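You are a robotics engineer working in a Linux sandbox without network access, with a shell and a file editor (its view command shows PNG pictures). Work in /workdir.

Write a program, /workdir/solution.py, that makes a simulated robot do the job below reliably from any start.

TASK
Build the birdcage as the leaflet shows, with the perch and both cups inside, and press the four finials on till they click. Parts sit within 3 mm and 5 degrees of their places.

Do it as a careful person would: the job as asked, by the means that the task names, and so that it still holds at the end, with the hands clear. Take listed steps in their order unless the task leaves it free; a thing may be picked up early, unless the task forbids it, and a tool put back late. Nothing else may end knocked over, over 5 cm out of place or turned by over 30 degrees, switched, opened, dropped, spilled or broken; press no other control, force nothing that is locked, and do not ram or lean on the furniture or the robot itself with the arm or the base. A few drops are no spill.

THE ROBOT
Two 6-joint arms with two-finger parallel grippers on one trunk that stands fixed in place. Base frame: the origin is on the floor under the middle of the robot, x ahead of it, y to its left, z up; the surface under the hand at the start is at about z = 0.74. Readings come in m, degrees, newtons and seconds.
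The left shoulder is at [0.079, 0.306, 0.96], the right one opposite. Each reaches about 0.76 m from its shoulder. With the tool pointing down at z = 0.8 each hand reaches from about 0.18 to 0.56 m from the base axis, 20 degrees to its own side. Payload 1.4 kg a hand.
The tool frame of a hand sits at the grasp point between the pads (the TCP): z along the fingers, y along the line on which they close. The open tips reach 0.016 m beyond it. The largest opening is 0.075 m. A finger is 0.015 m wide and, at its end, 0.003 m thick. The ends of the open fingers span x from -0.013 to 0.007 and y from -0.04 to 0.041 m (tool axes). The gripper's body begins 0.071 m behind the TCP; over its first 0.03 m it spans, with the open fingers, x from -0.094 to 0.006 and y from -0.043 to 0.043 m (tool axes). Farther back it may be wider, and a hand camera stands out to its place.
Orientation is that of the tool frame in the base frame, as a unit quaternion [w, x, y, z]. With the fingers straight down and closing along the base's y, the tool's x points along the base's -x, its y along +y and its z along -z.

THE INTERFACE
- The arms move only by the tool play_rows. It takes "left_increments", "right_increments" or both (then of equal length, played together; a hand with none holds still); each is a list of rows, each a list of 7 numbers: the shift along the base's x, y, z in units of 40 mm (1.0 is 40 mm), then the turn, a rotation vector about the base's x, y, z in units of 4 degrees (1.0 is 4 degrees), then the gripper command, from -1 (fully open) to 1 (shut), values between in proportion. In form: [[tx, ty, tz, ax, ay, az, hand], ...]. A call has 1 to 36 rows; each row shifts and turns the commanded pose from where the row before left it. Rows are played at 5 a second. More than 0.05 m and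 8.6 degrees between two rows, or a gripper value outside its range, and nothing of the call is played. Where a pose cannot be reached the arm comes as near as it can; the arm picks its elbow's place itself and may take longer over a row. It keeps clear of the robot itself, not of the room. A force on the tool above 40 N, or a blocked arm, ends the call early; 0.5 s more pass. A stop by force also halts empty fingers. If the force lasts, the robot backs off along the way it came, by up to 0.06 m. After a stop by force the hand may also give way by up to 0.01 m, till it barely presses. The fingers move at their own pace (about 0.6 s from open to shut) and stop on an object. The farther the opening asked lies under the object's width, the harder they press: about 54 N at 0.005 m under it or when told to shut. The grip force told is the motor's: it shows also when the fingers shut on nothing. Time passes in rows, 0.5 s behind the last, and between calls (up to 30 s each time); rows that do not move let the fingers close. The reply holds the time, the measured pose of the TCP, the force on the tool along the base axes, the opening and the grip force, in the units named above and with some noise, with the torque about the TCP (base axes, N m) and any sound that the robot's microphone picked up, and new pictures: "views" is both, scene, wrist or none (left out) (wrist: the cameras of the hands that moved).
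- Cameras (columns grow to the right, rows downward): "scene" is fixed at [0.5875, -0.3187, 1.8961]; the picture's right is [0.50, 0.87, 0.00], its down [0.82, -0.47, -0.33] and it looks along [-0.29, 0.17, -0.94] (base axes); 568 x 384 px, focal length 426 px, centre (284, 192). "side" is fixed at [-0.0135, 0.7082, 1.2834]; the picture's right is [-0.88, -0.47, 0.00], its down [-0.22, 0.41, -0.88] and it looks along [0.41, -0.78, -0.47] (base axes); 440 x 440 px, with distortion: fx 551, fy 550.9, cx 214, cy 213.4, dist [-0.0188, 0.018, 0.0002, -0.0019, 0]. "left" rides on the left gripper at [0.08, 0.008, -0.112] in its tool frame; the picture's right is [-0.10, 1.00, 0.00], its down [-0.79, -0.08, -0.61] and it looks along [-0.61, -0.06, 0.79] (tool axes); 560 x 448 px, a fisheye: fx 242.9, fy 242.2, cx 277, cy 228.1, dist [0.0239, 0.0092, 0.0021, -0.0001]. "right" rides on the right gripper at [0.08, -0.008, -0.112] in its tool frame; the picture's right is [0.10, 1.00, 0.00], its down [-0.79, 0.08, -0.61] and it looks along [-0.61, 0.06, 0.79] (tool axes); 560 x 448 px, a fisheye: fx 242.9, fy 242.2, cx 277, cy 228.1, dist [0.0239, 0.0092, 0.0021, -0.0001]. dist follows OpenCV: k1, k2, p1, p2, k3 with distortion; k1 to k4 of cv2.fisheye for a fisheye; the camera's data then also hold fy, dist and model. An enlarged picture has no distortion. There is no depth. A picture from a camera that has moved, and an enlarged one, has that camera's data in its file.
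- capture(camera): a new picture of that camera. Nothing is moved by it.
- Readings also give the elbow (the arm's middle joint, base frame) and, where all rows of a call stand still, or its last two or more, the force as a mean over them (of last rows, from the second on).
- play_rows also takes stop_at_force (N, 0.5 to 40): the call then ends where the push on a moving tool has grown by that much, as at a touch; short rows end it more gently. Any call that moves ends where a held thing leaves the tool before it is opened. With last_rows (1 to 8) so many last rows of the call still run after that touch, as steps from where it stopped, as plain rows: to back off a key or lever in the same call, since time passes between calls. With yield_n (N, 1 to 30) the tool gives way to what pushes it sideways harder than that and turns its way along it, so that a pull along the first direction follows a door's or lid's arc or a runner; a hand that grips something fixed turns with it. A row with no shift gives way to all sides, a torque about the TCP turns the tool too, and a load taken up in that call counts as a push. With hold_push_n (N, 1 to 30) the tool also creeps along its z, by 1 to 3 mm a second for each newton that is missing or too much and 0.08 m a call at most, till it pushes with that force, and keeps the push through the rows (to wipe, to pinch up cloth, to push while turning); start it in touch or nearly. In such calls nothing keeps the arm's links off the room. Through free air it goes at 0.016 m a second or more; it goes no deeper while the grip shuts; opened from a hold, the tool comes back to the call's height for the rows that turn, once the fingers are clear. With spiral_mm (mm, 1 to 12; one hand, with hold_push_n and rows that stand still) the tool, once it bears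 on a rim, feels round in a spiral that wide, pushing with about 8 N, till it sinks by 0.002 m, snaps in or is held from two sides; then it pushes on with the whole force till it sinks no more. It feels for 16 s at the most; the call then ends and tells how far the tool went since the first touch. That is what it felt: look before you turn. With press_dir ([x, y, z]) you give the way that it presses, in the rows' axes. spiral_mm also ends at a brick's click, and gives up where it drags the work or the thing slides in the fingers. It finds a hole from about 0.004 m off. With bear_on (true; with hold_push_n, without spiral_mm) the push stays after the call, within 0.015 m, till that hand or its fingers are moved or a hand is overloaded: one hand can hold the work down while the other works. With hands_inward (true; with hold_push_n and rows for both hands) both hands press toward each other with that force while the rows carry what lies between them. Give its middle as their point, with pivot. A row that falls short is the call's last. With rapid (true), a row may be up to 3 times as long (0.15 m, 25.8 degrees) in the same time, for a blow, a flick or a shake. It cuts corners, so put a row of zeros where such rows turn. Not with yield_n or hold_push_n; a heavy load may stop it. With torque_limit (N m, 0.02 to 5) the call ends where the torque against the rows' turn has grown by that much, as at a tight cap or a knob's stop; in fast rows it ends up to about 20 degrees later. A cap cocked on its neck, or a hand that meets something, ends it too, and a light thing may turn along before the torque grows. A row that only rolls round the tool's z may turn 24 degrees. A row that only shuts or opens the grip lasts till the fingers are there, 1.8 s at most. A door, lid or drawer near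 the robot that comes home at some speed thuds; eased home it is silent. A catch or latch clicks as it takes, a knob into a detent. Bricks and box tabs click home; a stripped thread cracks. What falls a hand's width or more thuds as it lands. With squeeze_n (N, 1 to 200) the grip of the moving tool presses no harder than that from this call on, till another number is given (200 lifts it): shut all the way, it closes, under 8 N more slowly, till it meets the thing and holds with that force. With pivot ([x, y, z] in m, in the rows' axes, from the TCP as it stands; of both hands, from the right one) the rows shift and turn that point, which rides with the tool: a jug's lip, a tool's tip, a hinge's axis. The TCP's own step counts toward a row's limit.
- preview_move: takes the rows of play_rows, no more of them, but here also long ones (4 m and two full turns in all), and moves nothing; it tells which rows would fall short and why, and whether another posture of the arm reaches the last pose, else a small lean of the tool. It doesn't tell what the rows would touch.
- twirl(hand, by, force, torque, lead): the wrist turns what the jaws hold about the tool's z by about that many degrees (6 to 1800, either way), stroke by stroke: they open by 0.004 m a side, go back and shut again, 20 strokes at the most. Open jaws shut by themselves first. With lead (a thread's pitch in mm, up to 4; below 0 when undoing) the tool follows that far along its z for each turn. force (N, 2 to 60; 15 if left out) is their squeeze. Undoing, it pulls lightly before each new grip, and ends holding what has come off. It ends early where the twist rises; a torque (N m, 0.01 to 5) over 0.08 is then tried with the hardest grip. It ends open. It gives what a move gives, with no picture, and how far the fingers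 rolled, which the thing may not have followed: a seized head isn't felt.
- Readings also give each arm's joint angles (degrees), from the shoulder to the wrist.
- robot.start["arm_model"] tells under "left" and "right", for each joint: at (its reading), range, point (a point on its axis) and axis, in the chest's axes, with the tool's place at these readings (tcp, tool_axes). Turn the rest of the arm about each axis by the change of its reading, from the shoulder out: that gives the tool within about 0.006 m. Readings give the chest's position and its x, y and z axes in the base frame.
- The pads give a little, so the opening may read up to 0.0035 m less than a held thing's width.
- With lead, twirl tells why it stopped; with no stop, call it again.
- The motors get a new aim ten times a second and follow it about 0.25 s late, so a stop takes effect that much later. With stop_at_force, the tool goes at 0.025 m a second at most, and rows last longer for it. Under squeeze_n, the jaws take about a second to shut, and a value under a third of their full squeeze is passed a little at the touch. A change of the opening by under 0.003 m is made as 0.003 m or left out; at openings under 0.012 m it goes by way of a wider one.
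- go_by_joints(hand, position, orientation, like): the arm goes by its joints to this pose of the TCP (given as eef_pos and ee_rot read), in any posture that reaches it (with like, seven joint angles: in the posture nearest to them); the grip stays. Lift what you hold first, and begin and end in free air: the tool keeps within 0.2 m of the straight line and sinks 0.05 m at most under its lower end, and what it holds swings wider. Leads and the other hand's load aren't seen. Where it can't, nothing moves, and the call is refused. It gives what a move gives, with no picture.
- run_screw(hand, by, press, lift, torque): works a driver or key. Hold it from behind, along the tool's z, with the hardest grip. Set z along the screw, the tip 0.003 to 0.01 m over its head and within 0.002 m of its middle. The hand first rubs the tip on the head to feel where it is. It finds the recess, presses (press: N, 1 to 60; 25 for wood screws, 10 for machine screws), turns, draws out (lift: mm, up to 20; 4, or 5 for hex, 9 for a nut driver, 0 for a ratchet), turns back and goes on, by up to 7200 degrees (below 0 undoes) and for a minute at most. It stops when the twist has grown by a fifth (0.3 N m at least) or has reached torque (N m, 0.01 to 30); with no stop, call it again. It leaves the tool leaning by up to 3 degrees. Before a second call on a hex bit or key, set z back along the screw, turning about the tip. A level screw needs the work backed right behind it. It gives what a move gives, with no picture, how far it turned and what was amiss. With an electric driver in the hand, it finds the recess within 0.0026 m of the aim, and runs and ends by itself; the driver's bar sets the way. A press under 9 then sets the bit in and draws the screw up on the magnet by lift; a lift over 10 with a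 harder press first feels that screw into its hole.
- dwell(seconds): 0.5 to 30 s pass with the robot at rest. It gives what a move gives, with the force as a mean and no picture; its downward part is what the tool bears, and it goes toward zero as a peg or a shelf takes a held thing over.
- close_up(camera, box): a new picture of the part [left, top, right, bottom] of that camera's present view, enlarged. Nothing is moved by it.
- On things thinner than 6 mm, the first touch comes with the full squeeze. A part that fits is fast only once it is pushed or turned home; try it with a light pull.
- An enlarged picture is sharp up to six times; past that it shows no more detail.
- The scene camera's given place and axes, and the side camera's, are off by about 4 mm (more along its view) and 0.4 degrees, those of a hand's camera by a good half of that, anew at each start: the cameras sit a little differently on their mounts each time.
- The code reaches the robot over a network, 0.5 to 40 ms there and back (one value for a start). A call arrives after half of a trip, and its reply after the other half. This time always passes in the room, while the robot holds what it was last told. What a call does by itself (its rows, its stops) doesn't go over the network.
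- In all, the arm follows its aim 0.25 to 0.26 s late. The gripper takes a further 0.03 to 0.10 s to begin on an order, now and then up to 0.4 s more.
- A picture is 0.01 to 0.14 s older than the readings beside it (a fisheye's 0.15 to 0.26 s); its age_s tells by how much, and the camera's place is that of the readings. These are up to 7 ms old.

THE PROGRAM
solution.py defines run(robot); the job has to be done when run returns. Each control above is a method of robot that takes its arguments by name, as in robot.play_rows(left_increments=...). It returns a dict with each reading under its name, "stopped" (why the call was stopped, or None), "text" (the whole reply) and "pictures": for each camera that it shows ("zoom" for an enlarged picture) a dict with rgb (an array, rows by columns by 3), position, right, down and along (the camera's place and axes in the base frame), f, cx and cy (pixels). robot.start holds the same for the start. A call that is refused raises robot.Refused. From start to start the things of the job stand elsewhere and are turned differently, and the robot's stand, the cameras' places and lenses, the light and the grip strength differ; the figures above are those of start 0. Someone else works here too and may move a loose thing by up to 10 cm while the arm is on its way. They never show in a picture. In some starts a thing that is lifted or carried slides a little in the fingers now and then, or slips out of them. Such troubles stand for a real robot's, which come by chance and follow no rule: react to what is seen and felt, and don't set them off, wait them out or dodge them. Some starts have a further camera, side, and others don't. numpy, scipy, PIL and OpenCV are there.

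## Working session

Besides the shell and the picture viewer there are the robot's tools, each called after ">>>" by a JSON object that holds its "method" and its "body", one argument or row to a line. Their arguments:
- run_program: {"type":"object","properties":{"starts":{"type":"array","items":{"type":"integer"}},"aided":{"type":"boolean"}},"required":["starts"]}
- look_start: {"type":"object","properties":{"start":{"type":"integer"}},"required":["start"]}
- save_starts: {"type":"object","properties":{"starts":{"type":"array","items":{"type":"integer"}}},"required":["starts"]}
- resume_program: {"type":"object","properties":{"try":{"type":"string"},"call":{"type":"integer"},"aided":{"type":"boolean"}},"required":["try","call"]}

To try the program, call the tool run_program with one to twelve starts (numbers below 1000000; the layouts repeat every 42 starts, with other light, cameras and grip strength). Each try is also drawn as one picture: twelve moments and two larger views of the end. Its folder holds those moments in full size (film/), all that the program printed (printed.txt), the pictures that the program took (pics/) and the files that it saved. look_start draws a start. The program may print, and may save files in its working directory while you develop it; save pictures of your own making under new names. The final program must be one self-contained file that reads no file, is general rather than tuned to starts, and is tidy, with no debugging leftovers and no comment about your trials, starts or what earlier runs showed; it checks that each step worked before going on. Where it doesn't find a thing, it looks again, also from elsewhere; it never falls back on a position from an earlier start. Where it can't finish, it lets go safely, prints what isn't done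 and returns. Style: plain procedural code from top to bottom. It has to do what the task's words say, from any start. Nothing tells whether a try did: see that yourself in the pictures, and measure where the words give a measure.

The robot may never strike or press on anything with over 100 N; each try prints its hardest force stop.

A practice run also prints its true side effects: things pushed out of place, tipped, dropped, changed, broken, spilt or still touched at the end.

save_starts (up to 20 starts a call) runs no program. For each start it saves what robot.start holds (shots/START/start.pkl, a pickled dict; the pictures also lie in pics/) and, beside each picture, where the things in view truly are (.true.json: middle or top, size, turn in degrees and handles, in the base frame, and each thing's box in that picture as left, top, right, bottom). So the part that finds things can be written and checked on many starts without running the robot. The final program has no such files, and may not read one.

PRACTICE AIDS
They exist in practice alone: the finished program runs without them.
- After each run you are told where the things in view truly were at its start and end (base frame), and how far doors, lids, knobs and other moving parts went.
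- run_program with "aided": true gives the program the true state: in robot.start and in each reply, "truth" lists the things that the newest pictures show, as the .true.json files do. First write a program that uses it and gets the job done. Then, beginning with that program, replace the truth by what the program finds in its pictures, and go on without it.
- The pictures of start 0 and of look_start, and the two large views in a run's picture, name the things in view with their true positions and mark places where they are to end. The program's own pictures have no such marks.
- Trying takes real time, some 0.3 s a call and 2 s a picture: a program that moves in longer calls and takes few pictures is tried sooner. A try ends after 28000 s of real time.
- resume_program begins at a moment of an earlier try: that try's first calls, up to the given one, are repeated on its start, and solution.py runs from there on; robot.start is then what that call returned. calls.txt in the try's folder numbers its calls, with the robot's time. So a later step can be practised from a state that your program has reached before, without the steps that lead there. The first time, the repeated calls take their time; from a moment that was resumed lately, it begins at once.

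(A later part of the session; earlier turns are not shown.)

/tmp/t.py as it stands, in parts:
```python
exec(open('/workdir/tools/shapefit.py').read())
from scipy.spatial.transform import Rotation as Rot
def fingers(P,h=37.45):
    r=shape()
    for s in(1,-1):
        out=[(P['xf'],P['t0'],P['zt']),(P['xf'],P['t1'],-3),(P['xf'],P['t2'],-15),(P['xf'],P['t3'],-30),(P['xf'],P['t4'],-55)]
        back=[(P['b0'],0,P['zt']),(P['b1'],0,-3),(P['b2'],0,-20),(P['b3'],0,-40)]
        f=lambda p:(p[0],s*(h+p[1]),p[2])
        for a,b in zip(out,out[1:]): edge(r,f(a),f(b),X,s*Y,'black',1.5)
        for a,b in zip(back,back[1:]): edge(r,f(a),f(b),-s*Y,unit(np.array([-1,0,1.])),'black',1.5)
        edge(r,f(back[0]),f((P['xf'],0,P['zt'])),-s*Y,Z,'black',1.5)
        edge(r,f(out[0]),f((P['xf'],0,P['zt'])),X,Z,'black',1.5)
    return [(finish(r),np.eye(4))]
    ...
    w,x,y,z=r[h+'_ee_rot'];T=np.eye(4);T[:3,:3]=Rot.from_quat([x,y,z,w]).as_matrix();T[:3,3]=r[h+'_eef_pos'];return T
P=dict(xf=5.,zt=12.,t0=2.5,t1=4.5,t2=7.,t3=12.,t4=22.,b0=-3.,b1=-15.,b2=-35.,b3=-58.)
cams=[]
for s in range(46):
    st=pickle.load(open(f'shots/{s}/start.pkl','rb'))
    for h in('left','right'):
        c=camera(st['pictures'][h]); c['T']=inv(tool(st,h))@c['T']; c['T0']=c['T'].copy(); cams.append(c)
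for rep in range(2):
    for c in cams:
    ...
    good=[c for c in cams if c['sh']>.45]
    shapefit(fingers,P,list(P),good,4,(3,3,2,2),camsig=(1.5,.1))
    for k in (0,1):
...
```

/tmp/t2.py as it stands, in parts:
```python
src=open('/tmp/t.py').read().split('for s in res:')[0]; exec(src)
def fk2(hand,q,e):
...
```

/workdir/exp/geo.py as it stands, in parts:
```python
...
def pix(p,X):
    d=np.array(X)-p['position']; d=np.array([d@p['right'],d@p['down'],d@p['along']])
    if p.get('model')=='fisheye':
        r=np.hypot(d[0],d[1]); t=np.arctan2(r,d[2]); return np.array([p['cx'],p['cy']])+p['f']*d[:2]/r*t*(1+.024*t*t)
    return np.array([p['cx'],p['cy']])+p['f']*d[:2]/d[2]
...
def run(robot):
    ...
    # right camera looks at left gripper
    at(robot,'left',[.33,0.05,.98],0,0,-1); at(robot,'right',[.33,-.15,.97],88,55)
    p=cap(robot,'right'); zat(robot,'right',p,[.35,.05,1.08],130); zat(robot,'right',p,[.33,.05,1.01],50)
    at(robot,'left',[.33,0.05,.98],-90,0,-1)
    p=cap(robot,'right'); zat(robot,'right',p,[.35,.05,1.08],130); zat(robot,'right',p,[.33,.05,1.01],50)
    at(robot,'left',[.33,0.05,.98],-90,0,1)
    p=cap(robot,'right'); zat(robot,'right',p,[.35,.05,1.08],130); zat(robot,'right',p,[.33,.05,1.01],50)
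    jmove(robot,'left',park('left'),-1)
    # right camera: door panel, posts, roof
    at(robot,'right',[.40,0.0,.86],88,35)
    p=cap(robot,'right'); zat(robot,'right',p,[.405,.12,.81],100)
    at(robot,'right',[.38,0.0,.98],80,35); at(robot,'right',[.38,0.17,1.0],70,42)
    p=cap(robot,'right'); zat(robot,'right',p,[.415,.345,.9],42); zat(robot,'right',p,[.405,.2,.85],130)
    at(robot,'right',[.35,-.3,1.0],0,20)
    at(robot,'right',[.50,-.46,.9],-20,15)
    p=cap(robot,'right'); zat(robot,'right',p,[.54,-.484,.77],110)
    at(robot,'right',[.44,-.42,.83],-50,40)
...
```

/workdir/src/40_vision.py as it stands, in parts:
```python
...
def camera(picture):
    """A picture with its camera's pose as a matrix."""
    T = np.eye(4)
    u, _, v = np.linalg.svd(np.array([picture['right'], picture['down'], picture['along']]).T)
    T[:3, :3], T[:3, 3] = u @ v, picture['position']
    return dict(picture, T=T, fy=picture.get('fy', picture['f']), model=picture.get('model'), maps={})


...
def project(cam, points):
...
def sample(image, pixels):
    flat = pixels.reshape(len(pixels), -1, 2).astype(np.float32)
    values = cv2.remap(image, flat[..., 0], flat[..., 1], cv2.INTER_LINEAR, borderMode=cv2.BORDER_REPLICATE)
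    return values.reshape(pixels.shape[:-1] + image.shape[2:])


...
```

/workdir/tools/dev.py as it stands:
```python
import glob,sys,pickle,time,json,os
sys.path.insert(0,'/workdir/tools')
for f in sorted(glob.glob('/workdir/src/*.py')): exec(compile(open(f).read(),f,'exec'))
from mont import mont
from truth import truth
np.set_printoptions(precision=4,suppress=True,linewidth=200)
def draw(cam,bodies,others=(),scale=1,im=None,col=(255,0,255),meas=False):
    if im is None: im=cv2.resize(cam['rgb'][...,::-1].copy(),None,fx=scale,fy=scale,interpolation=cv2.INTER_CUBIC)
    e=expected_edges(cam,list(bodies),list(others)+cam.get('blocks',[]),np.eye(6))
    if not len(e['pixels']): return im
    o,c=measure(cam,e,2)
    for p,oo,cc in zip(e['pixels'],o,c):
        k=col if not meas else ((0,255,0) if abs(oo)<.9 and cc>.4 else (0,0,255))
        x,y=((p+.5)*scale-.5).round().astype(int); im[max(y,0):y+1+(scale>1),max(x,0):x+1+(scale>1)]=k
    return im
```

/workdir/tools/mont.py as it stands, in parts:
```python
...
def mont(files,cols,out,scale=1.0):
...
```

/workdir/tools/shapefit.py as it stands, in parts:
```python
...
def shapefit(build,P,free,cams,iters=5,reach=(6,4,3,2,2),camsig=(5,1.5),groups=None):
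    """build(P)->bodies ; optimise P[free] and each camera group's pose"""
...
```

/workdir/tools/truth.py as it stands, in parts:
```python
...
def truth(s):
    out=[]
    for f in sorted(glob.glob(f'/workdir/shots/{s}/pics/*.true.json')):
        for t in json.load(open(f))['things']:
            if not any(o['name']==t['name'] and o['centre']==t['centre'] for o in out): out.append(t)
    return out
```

View /workdir/my/m.png

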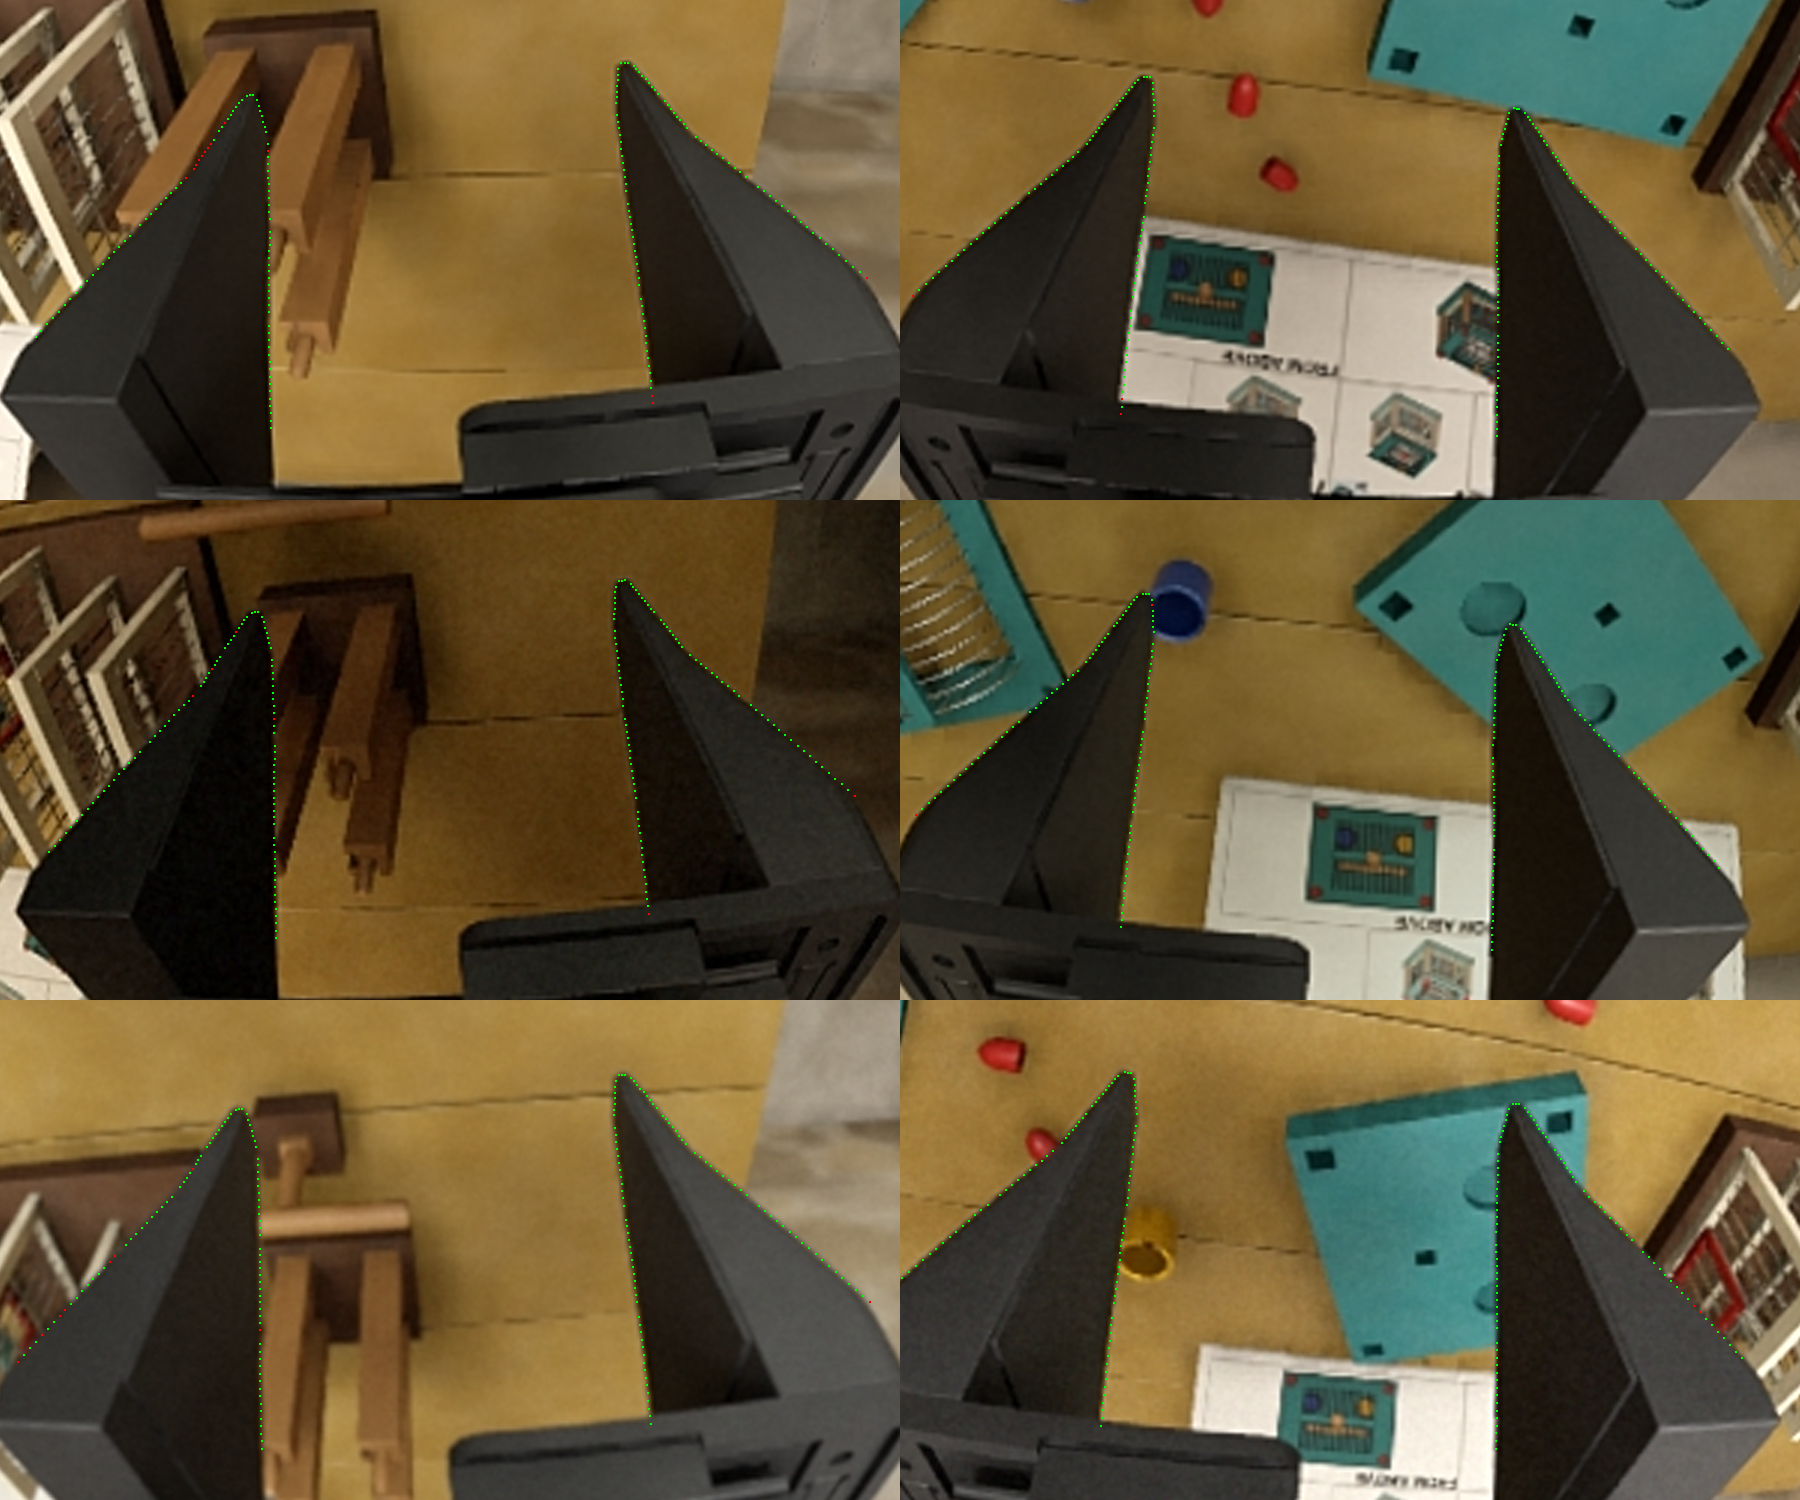

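```bash
cd /workdir; python3 - <<'E'
import re
s=open('/tmp/t.py').read()
s=s.replace("P=dict(xf=5.,zt=12.,t0=2.5,t1=4.5,t2=7.,t3=12.,t4=22.,b0=-3.,b1=-15.,b2=-35.,b3=-58.)","P=dict(xf=6.3,zt=14.6,t0=2.58,t1=5.25,t2=7.36,t3=13.66,t4=24.07,b0=-4.6,b1=-17.4,b2=-27.9,b3=-40.8)")
for a,b in (("P['t1'],-3)","P['t1'],0)"),("-15)","-12)"),("-30)","-27)"),("-55)","-50)"),("0,-3)","0,0)"),("0,-20)","0,-17)"),("0,-40)","0,-33)")): s=s.replace(a,b)
s=s.replace("range(2):","range(3):").replace("(3,3,2,2)","(2,2,2,2)").split("mont([")[0]
open('/tmp/t2.py','w').write(s)
E
python3 /tmp/t2.py | tail -3
cat > /tmp/t3.py <<'E'
exec(open('/workdir/tools/shapefit.py').read())
from scipy.optimize import least_squares
# triangulate leaflet corners / platform from scene+side pics by hand-picked pixels is tedious: show ortho views instead
ims=[]
for s in (3,7,4,1):
    st=pickle.load(open(f'shots/{s}/start.pkl','rb')); d=[t for t in truth(s) if t['name']=='door panel'][0]['centre']
    c=camera(st['pictures']['scene']); u,v=np.meshgrid(np.arange(-900,500,2.),np.arange(-450,500,2.))
    im=sample(c['rgb'],project(c,np.stack([d[0]-v*MM+.05,d[1]-u*MM-.4,0*u+TABLE],-1)))[...,::-1].copy()
    for a in range(-400,600,100): y=int((450+50-a)/2); cv2.line(im,(0,y),(999,y),(0,255,255)); cv2.putText(im,str(a),(0,y),0,.4,(255,255,255))
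    for a in range(-900,600,100): x=int((900-400-a)/2); cv2.line(im,(x,0),(x,999),(0,255,255)); cv2.putText(im,str(a),(x,12),0,.4,(255,255,255))
    ims.append(im); print(s,d,c['position'])
mont(ims,2,'my/m.png')
E
python3 /tmp/t3.py
```

```text
xf=6.37(0.16) zt=14.58(0.14) t0=2.60(0.06) t1=5.28(0.05) t2=7.43(0.07) t3=13.74(0.08) t4=23.30(0.08) b0=-4.51(0.22) b1=-17.54(0.21) b2=-27.98(0.20) b3=-38.29(0.23) | share 0.89
46 [-0.2629 -0.0567  0.7177] [2.2281 1.2794 2.3516] 0.92
46 [ 0.6256  0.049  -0.3303] [2.4392 1.3527 2.2284] 0.92
3 [0.505, 0.021, 0.81] [ 0.7327 -0.2222  2.272 ]
7 [0.405, 0.121, 0.81] [ 0.0173 -0.0009  1.4847]
4 [0.455, 0.021, 0.81] [0.0222 0.147  2.1802]
1 [0.405, 0.121, 0.81] [ 0.0406 -0.1268  1.8268]
```

View /workdir/my/m.png

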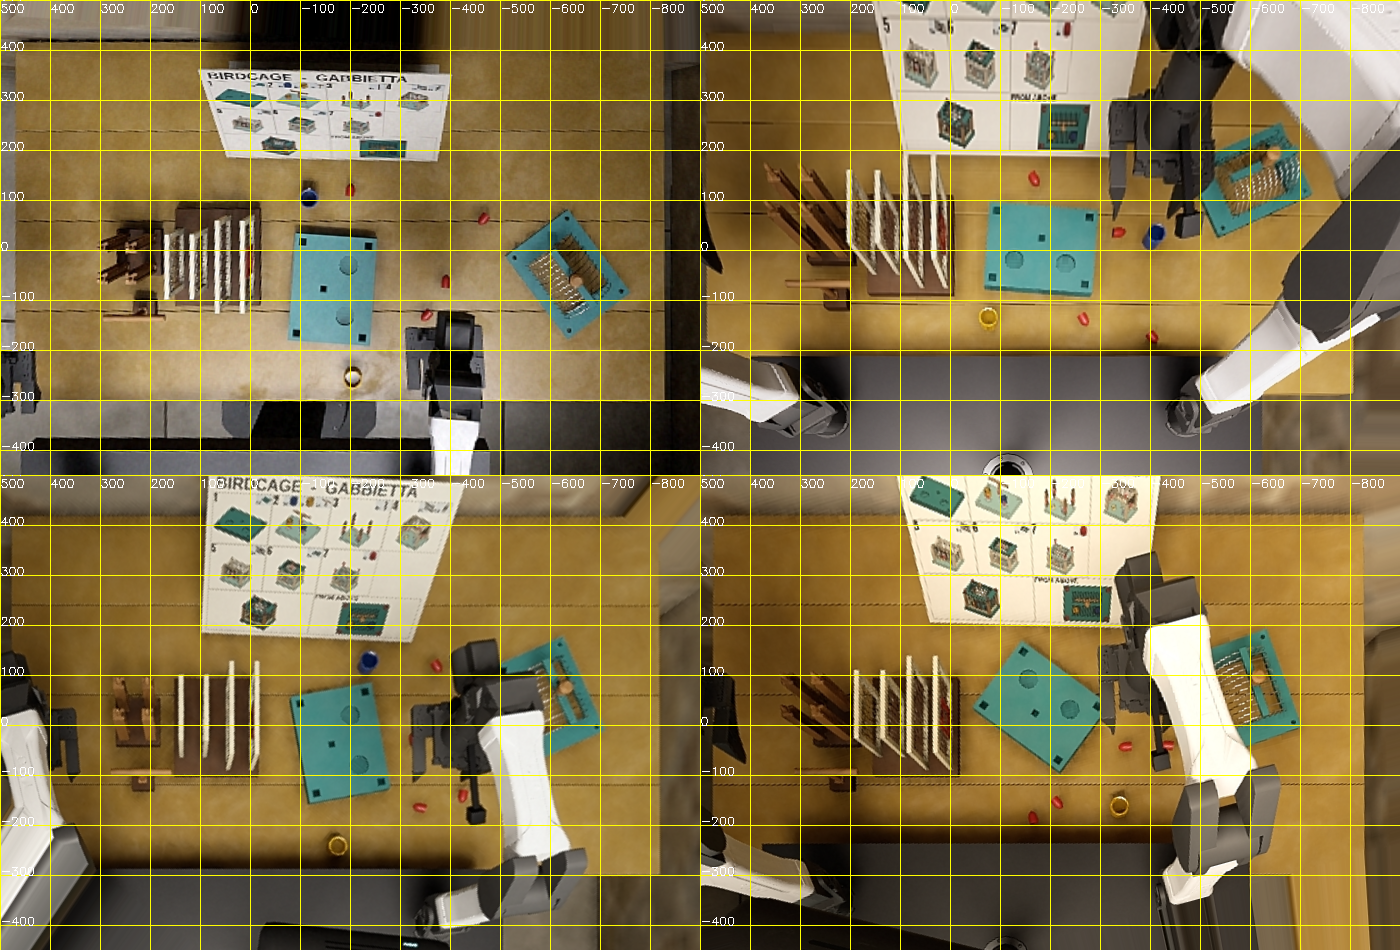

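```bash
cd /workdir; ls -R . | grep -v -E '\.png|\.json' | head -100; cat src/10_geometry.py src/15_colours.py src/20_shapes.py
```

```text
.:
exp
my
pics
runs
shots
solution.py
src
start0
tools

./exp:
base0.py
calib.py
geo.py
kin.py

./my:
cal.pkl

./pics:

./runs:
004_start7
005_start7
006_start7
007_start1
007_start10
007_start16
007_start7
008_start7

./runs/004_start7:
pics

./runs/004_start7/pics:

./runs/005_start7:
calls.txt
film
pics
printed.txt
solution.py

./runs/005_start7/film:

./runs/005_start7/pics:

./runs/006_start7:
calls.txt
film
log.pkl
pics
printed.txt
solution.py

./runs/006_start7/film:

./runs/006_start7/pics:

./runs/007_start1:
calls.txt
film
log.pkl
pics
printed.txt
solution.py

./runs/007_start1/film:

./runs/007_start1/pics:

./runs/007_start10:
calls.txt
film
log.pkl
pics
printed.txt
solution.py

./runs/007_start10/film:

./runs/007_start10/pics:

./runs/007_start16:
calls.txt
film
log.pkl
pics
printed.txt
solution.py

./runs/007_start16/film:

./runs/007_start16/pics:

./runs/007_start7:
calls.txt
film
"""Build the birdcage of the leaflet with two arms, guided by models fitted to the pictures."""
import itertools

import cv2
import numpy as np
from scipy.spatial import ConvexHull
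from scipy.spatial.transform import Rotation

MM = 0.001
DEG = np.pi / 180
TABLE = 0.74
X, Y, Z = np.eye(3)
RNG = np.random.default_rng(1)


# ---------------------------------------------------------------- geometry

def unit(v):
    return v / np.maximum(np.linalg.norm(v, axis=-1, keepdims=True), 1e-12)


def norm(v):
    return np.linalg.norm(v, axis=-1)


def turn(vector):
    """The pose that turns about the origin by a rotation vector."""
    T = np.eye(4)
    T[:3, :3] = cv2.Rodrigues(np.array(vector, float))[0]
    return T


def shift(*vector):
    T = np.eye(4)
    T[:3, 3] = np.ravel(vector)
    return T


def about(point, vector):
    return shift(point) @ turn(vector) @ shift(-np.asarray(point))


def place(x, y, z, yaw=0.0):
    return shift(x, y, z) @ turn(yaw * Z)


def inv(T):
    return np.linalg.inv(T)


def apply(T, points):
    return np.asarray(points) @ T[:3, :3].T + T[:3, 3]


def rotation_of(T):
    return Rotation.from_matrix(T[:3, :3]).as_rotvec()


def yaw_of(T):
    return np.arctan2(T[1, 0] - T[0, 1], T[0, 0] + T[1, 1])


def angle(a, b):
    return np.arccos(np.clip(unit(a) @ unit(b), -1, 1))


def wrap(a, period=2 * np.pi):
    return (a + period / 2) % period - period / 2


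def twist(vector):
    """The pose of a small motion (shift, turn about the base's origin)."""
    v, w = np.asarray(vector[:3]), np.asarray(vector[3:])
    return shift(v + np.cross(w, v) / 2 + np.cross(w, np.cross(w, v)) / 6) @ turn(w)


def freedom(T, shifts=(0, 0, 0), turns=(0, 0, 0)):
    """Twists along and about the axes of a frame, scaled by their spreads (mm, degrees)."""
    rows = [np.r_[T[:3, k] * s * MM, 0, 0, 0] for k, s in enumerate(shifts) if s]
    rows += [np.r_[np.cross(T[:3, 3], T[:3, k]), T[:3, k]] * s * DEG for k, s in enumerate(turns) if s]
    return np.array(rows).reshape(-1, 6)


# Hue, its half width and soft rim (degrees); least and most saturation; least and most brightness.
HUES = {'teal': (176, 30, 15, 0.25, 1.0, 0.06, 9), 'red': (0, 12, 8, 0.62, 1.0, 0.12, 9),
        'blue': (222, 20, 12, 0.45, 1.0, 0.06, 9), 'yellow': (43, 10, 8, 0.7, 1.0, 0.15, 9),
        'wood': (27, 8, 6, 0.42, 1.0, 0.08, 9), 'cream': (45, 180, 1, 0.0, 0.42, 0.3, 9),
        'brown': (14, 14, 8, 0.3, 0.8, 0.03, 0.7), 'black': (0, 180, 1, 0.0, 1.0, 0.001, 0.22)}
COLOURS = list(HUES)
FAINT = 0.12         # an edge of this slope counts half
PIXEL_NOISE = 1.0


# ---------------------------------------------------------------- shapes (in mm)

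def shape():
    """Solids hide and block; edges and turned outlines are what a picture shows of them."""
    return {'solids': [], 'edges': [], 'turned': []}


def solid(part, corners):
    corners = np.array(corners, float) * MM
    planes = np.unique(ConvexHull(corners).equations.round(6), axis=0)
    middle = (corners.min(0) + corners.max(0)) / 2
    part['solids'].append({'planes': planes, 'corners': corners, 'middle': middle,
                           'radius': norm(corners - middle).max()})


def edge(part, a, b, face1, face2, colour, step=3.0):
    """A straight outer edge between two faces, given by their normals."""
    a, b = np.array(a, float), np.array(b, float)
    count = max(3, int(norm(b - a) / step))
    for s in (np.arange(count) + 1) / (count + 1):
        part['edges'].append(np.r_[(a + s * (b - a)) * MM, unit(b - a), face1, face2, COLOURS.index(colour)])


def box(part, low, high, colour=None, step=3.0, skip=()):
    """A box; with a colour it has edges too, except round the faces in skip (as '-z')."""
    solid(part, list(itertools.product(*zip(low, high))))
    for k in range(3 if colour else 0):
        i, j = (k + 1) % 3, (k + 2) % 3
        for si, sj in itertools.product((0, 1), repeat=2):
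            if '-+'[si] + 'xyz'[i] in skip or '-+'[sj] + 'xyz'[j] in skip:
                continue
            a, b = np.array(low, float), np.array(high, float)
            a[i] = b[i] = (low, high)[si][i]
            a[j] = b[j] = (low, high)[sj][j]
            edge(part, a, b, np.eye(3)[i] * (2 * si - 1), np.eye(3)[j] * (2 * sj - 1), colour, step)


def outline(part, corners, z, face, colour, step=3.0):
    """The rim of a level face: its corners go round with the material on their left."""
    for a, b in zip(corners, corners[1:] + corners[:1]):
        edge(part, (*a, z), (*b, z), face, unit(np.array([b[1] - a[1], a[0] - b[0], 0.0])), colour, step)


def square_hole(part, x, y, z, width, colour):
    h = width / 2
    outline(part, [(x - h, y - h), (x - h, y + h), (x + h, y + h), (x + h, y - h)], z, Z, colour, 2.0)


def circle(part, middle, radius, face, wall, colour, count=24, axis=Z):
    """A round edge; face and wall are normals as (outward, along the axis)."""
    u = np.roll(axis, 1)
    for a in np.arange(count) * 2 * np.pi / count:
        out = u * np.cos(a) + np.cross(axis, u) * np.sin(a)
        part['edges'].append(np.r_[(np.array(middle) + radius * out) * MM, np.cross(axis, out),
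                                   face[0] * out + face[1] * axis, wall[0] * out + wall[1] * axis,
                                   COLOURS.index(colour)])


def turned(part, middle, profile, colour, axis=Z, step=1.5):
    """A convex body of revolution; profile lists (radius, height) from its foot up."""
    u, profile = np.roll(axis, 1), np.array(profile, float)
    ring = [u * np.cos(a) + np.cross(axis, u) * np.sin(a) for a in np.arange(12) * np.pi / 6]
    solid(part, [np.array(middle) + r * out + h * axis for r, h in profile for out in ring])
    for a, b in zip(profile, profile[1:]):
        count = max(1, int(norm(b - a) / step))
        normal = unit(np.array([b[1] - a[1], a[0] - b[0]]))
        for s in (np.arange(count) + 0.5) / count:
            r, h = a + s * (b - a)
            part['turned'].append(np.r_[(np.array(middle) + h * axis) * MM, axis, r * MM, normal,
                                        COLOURS.index(colour)])


def finish(part):
    part['edges'] = np.array(part['edges']).reshape(-1, 13)
    part['turned'] = np.array(part['turned']).reshape(-1, 10)
    return part
```

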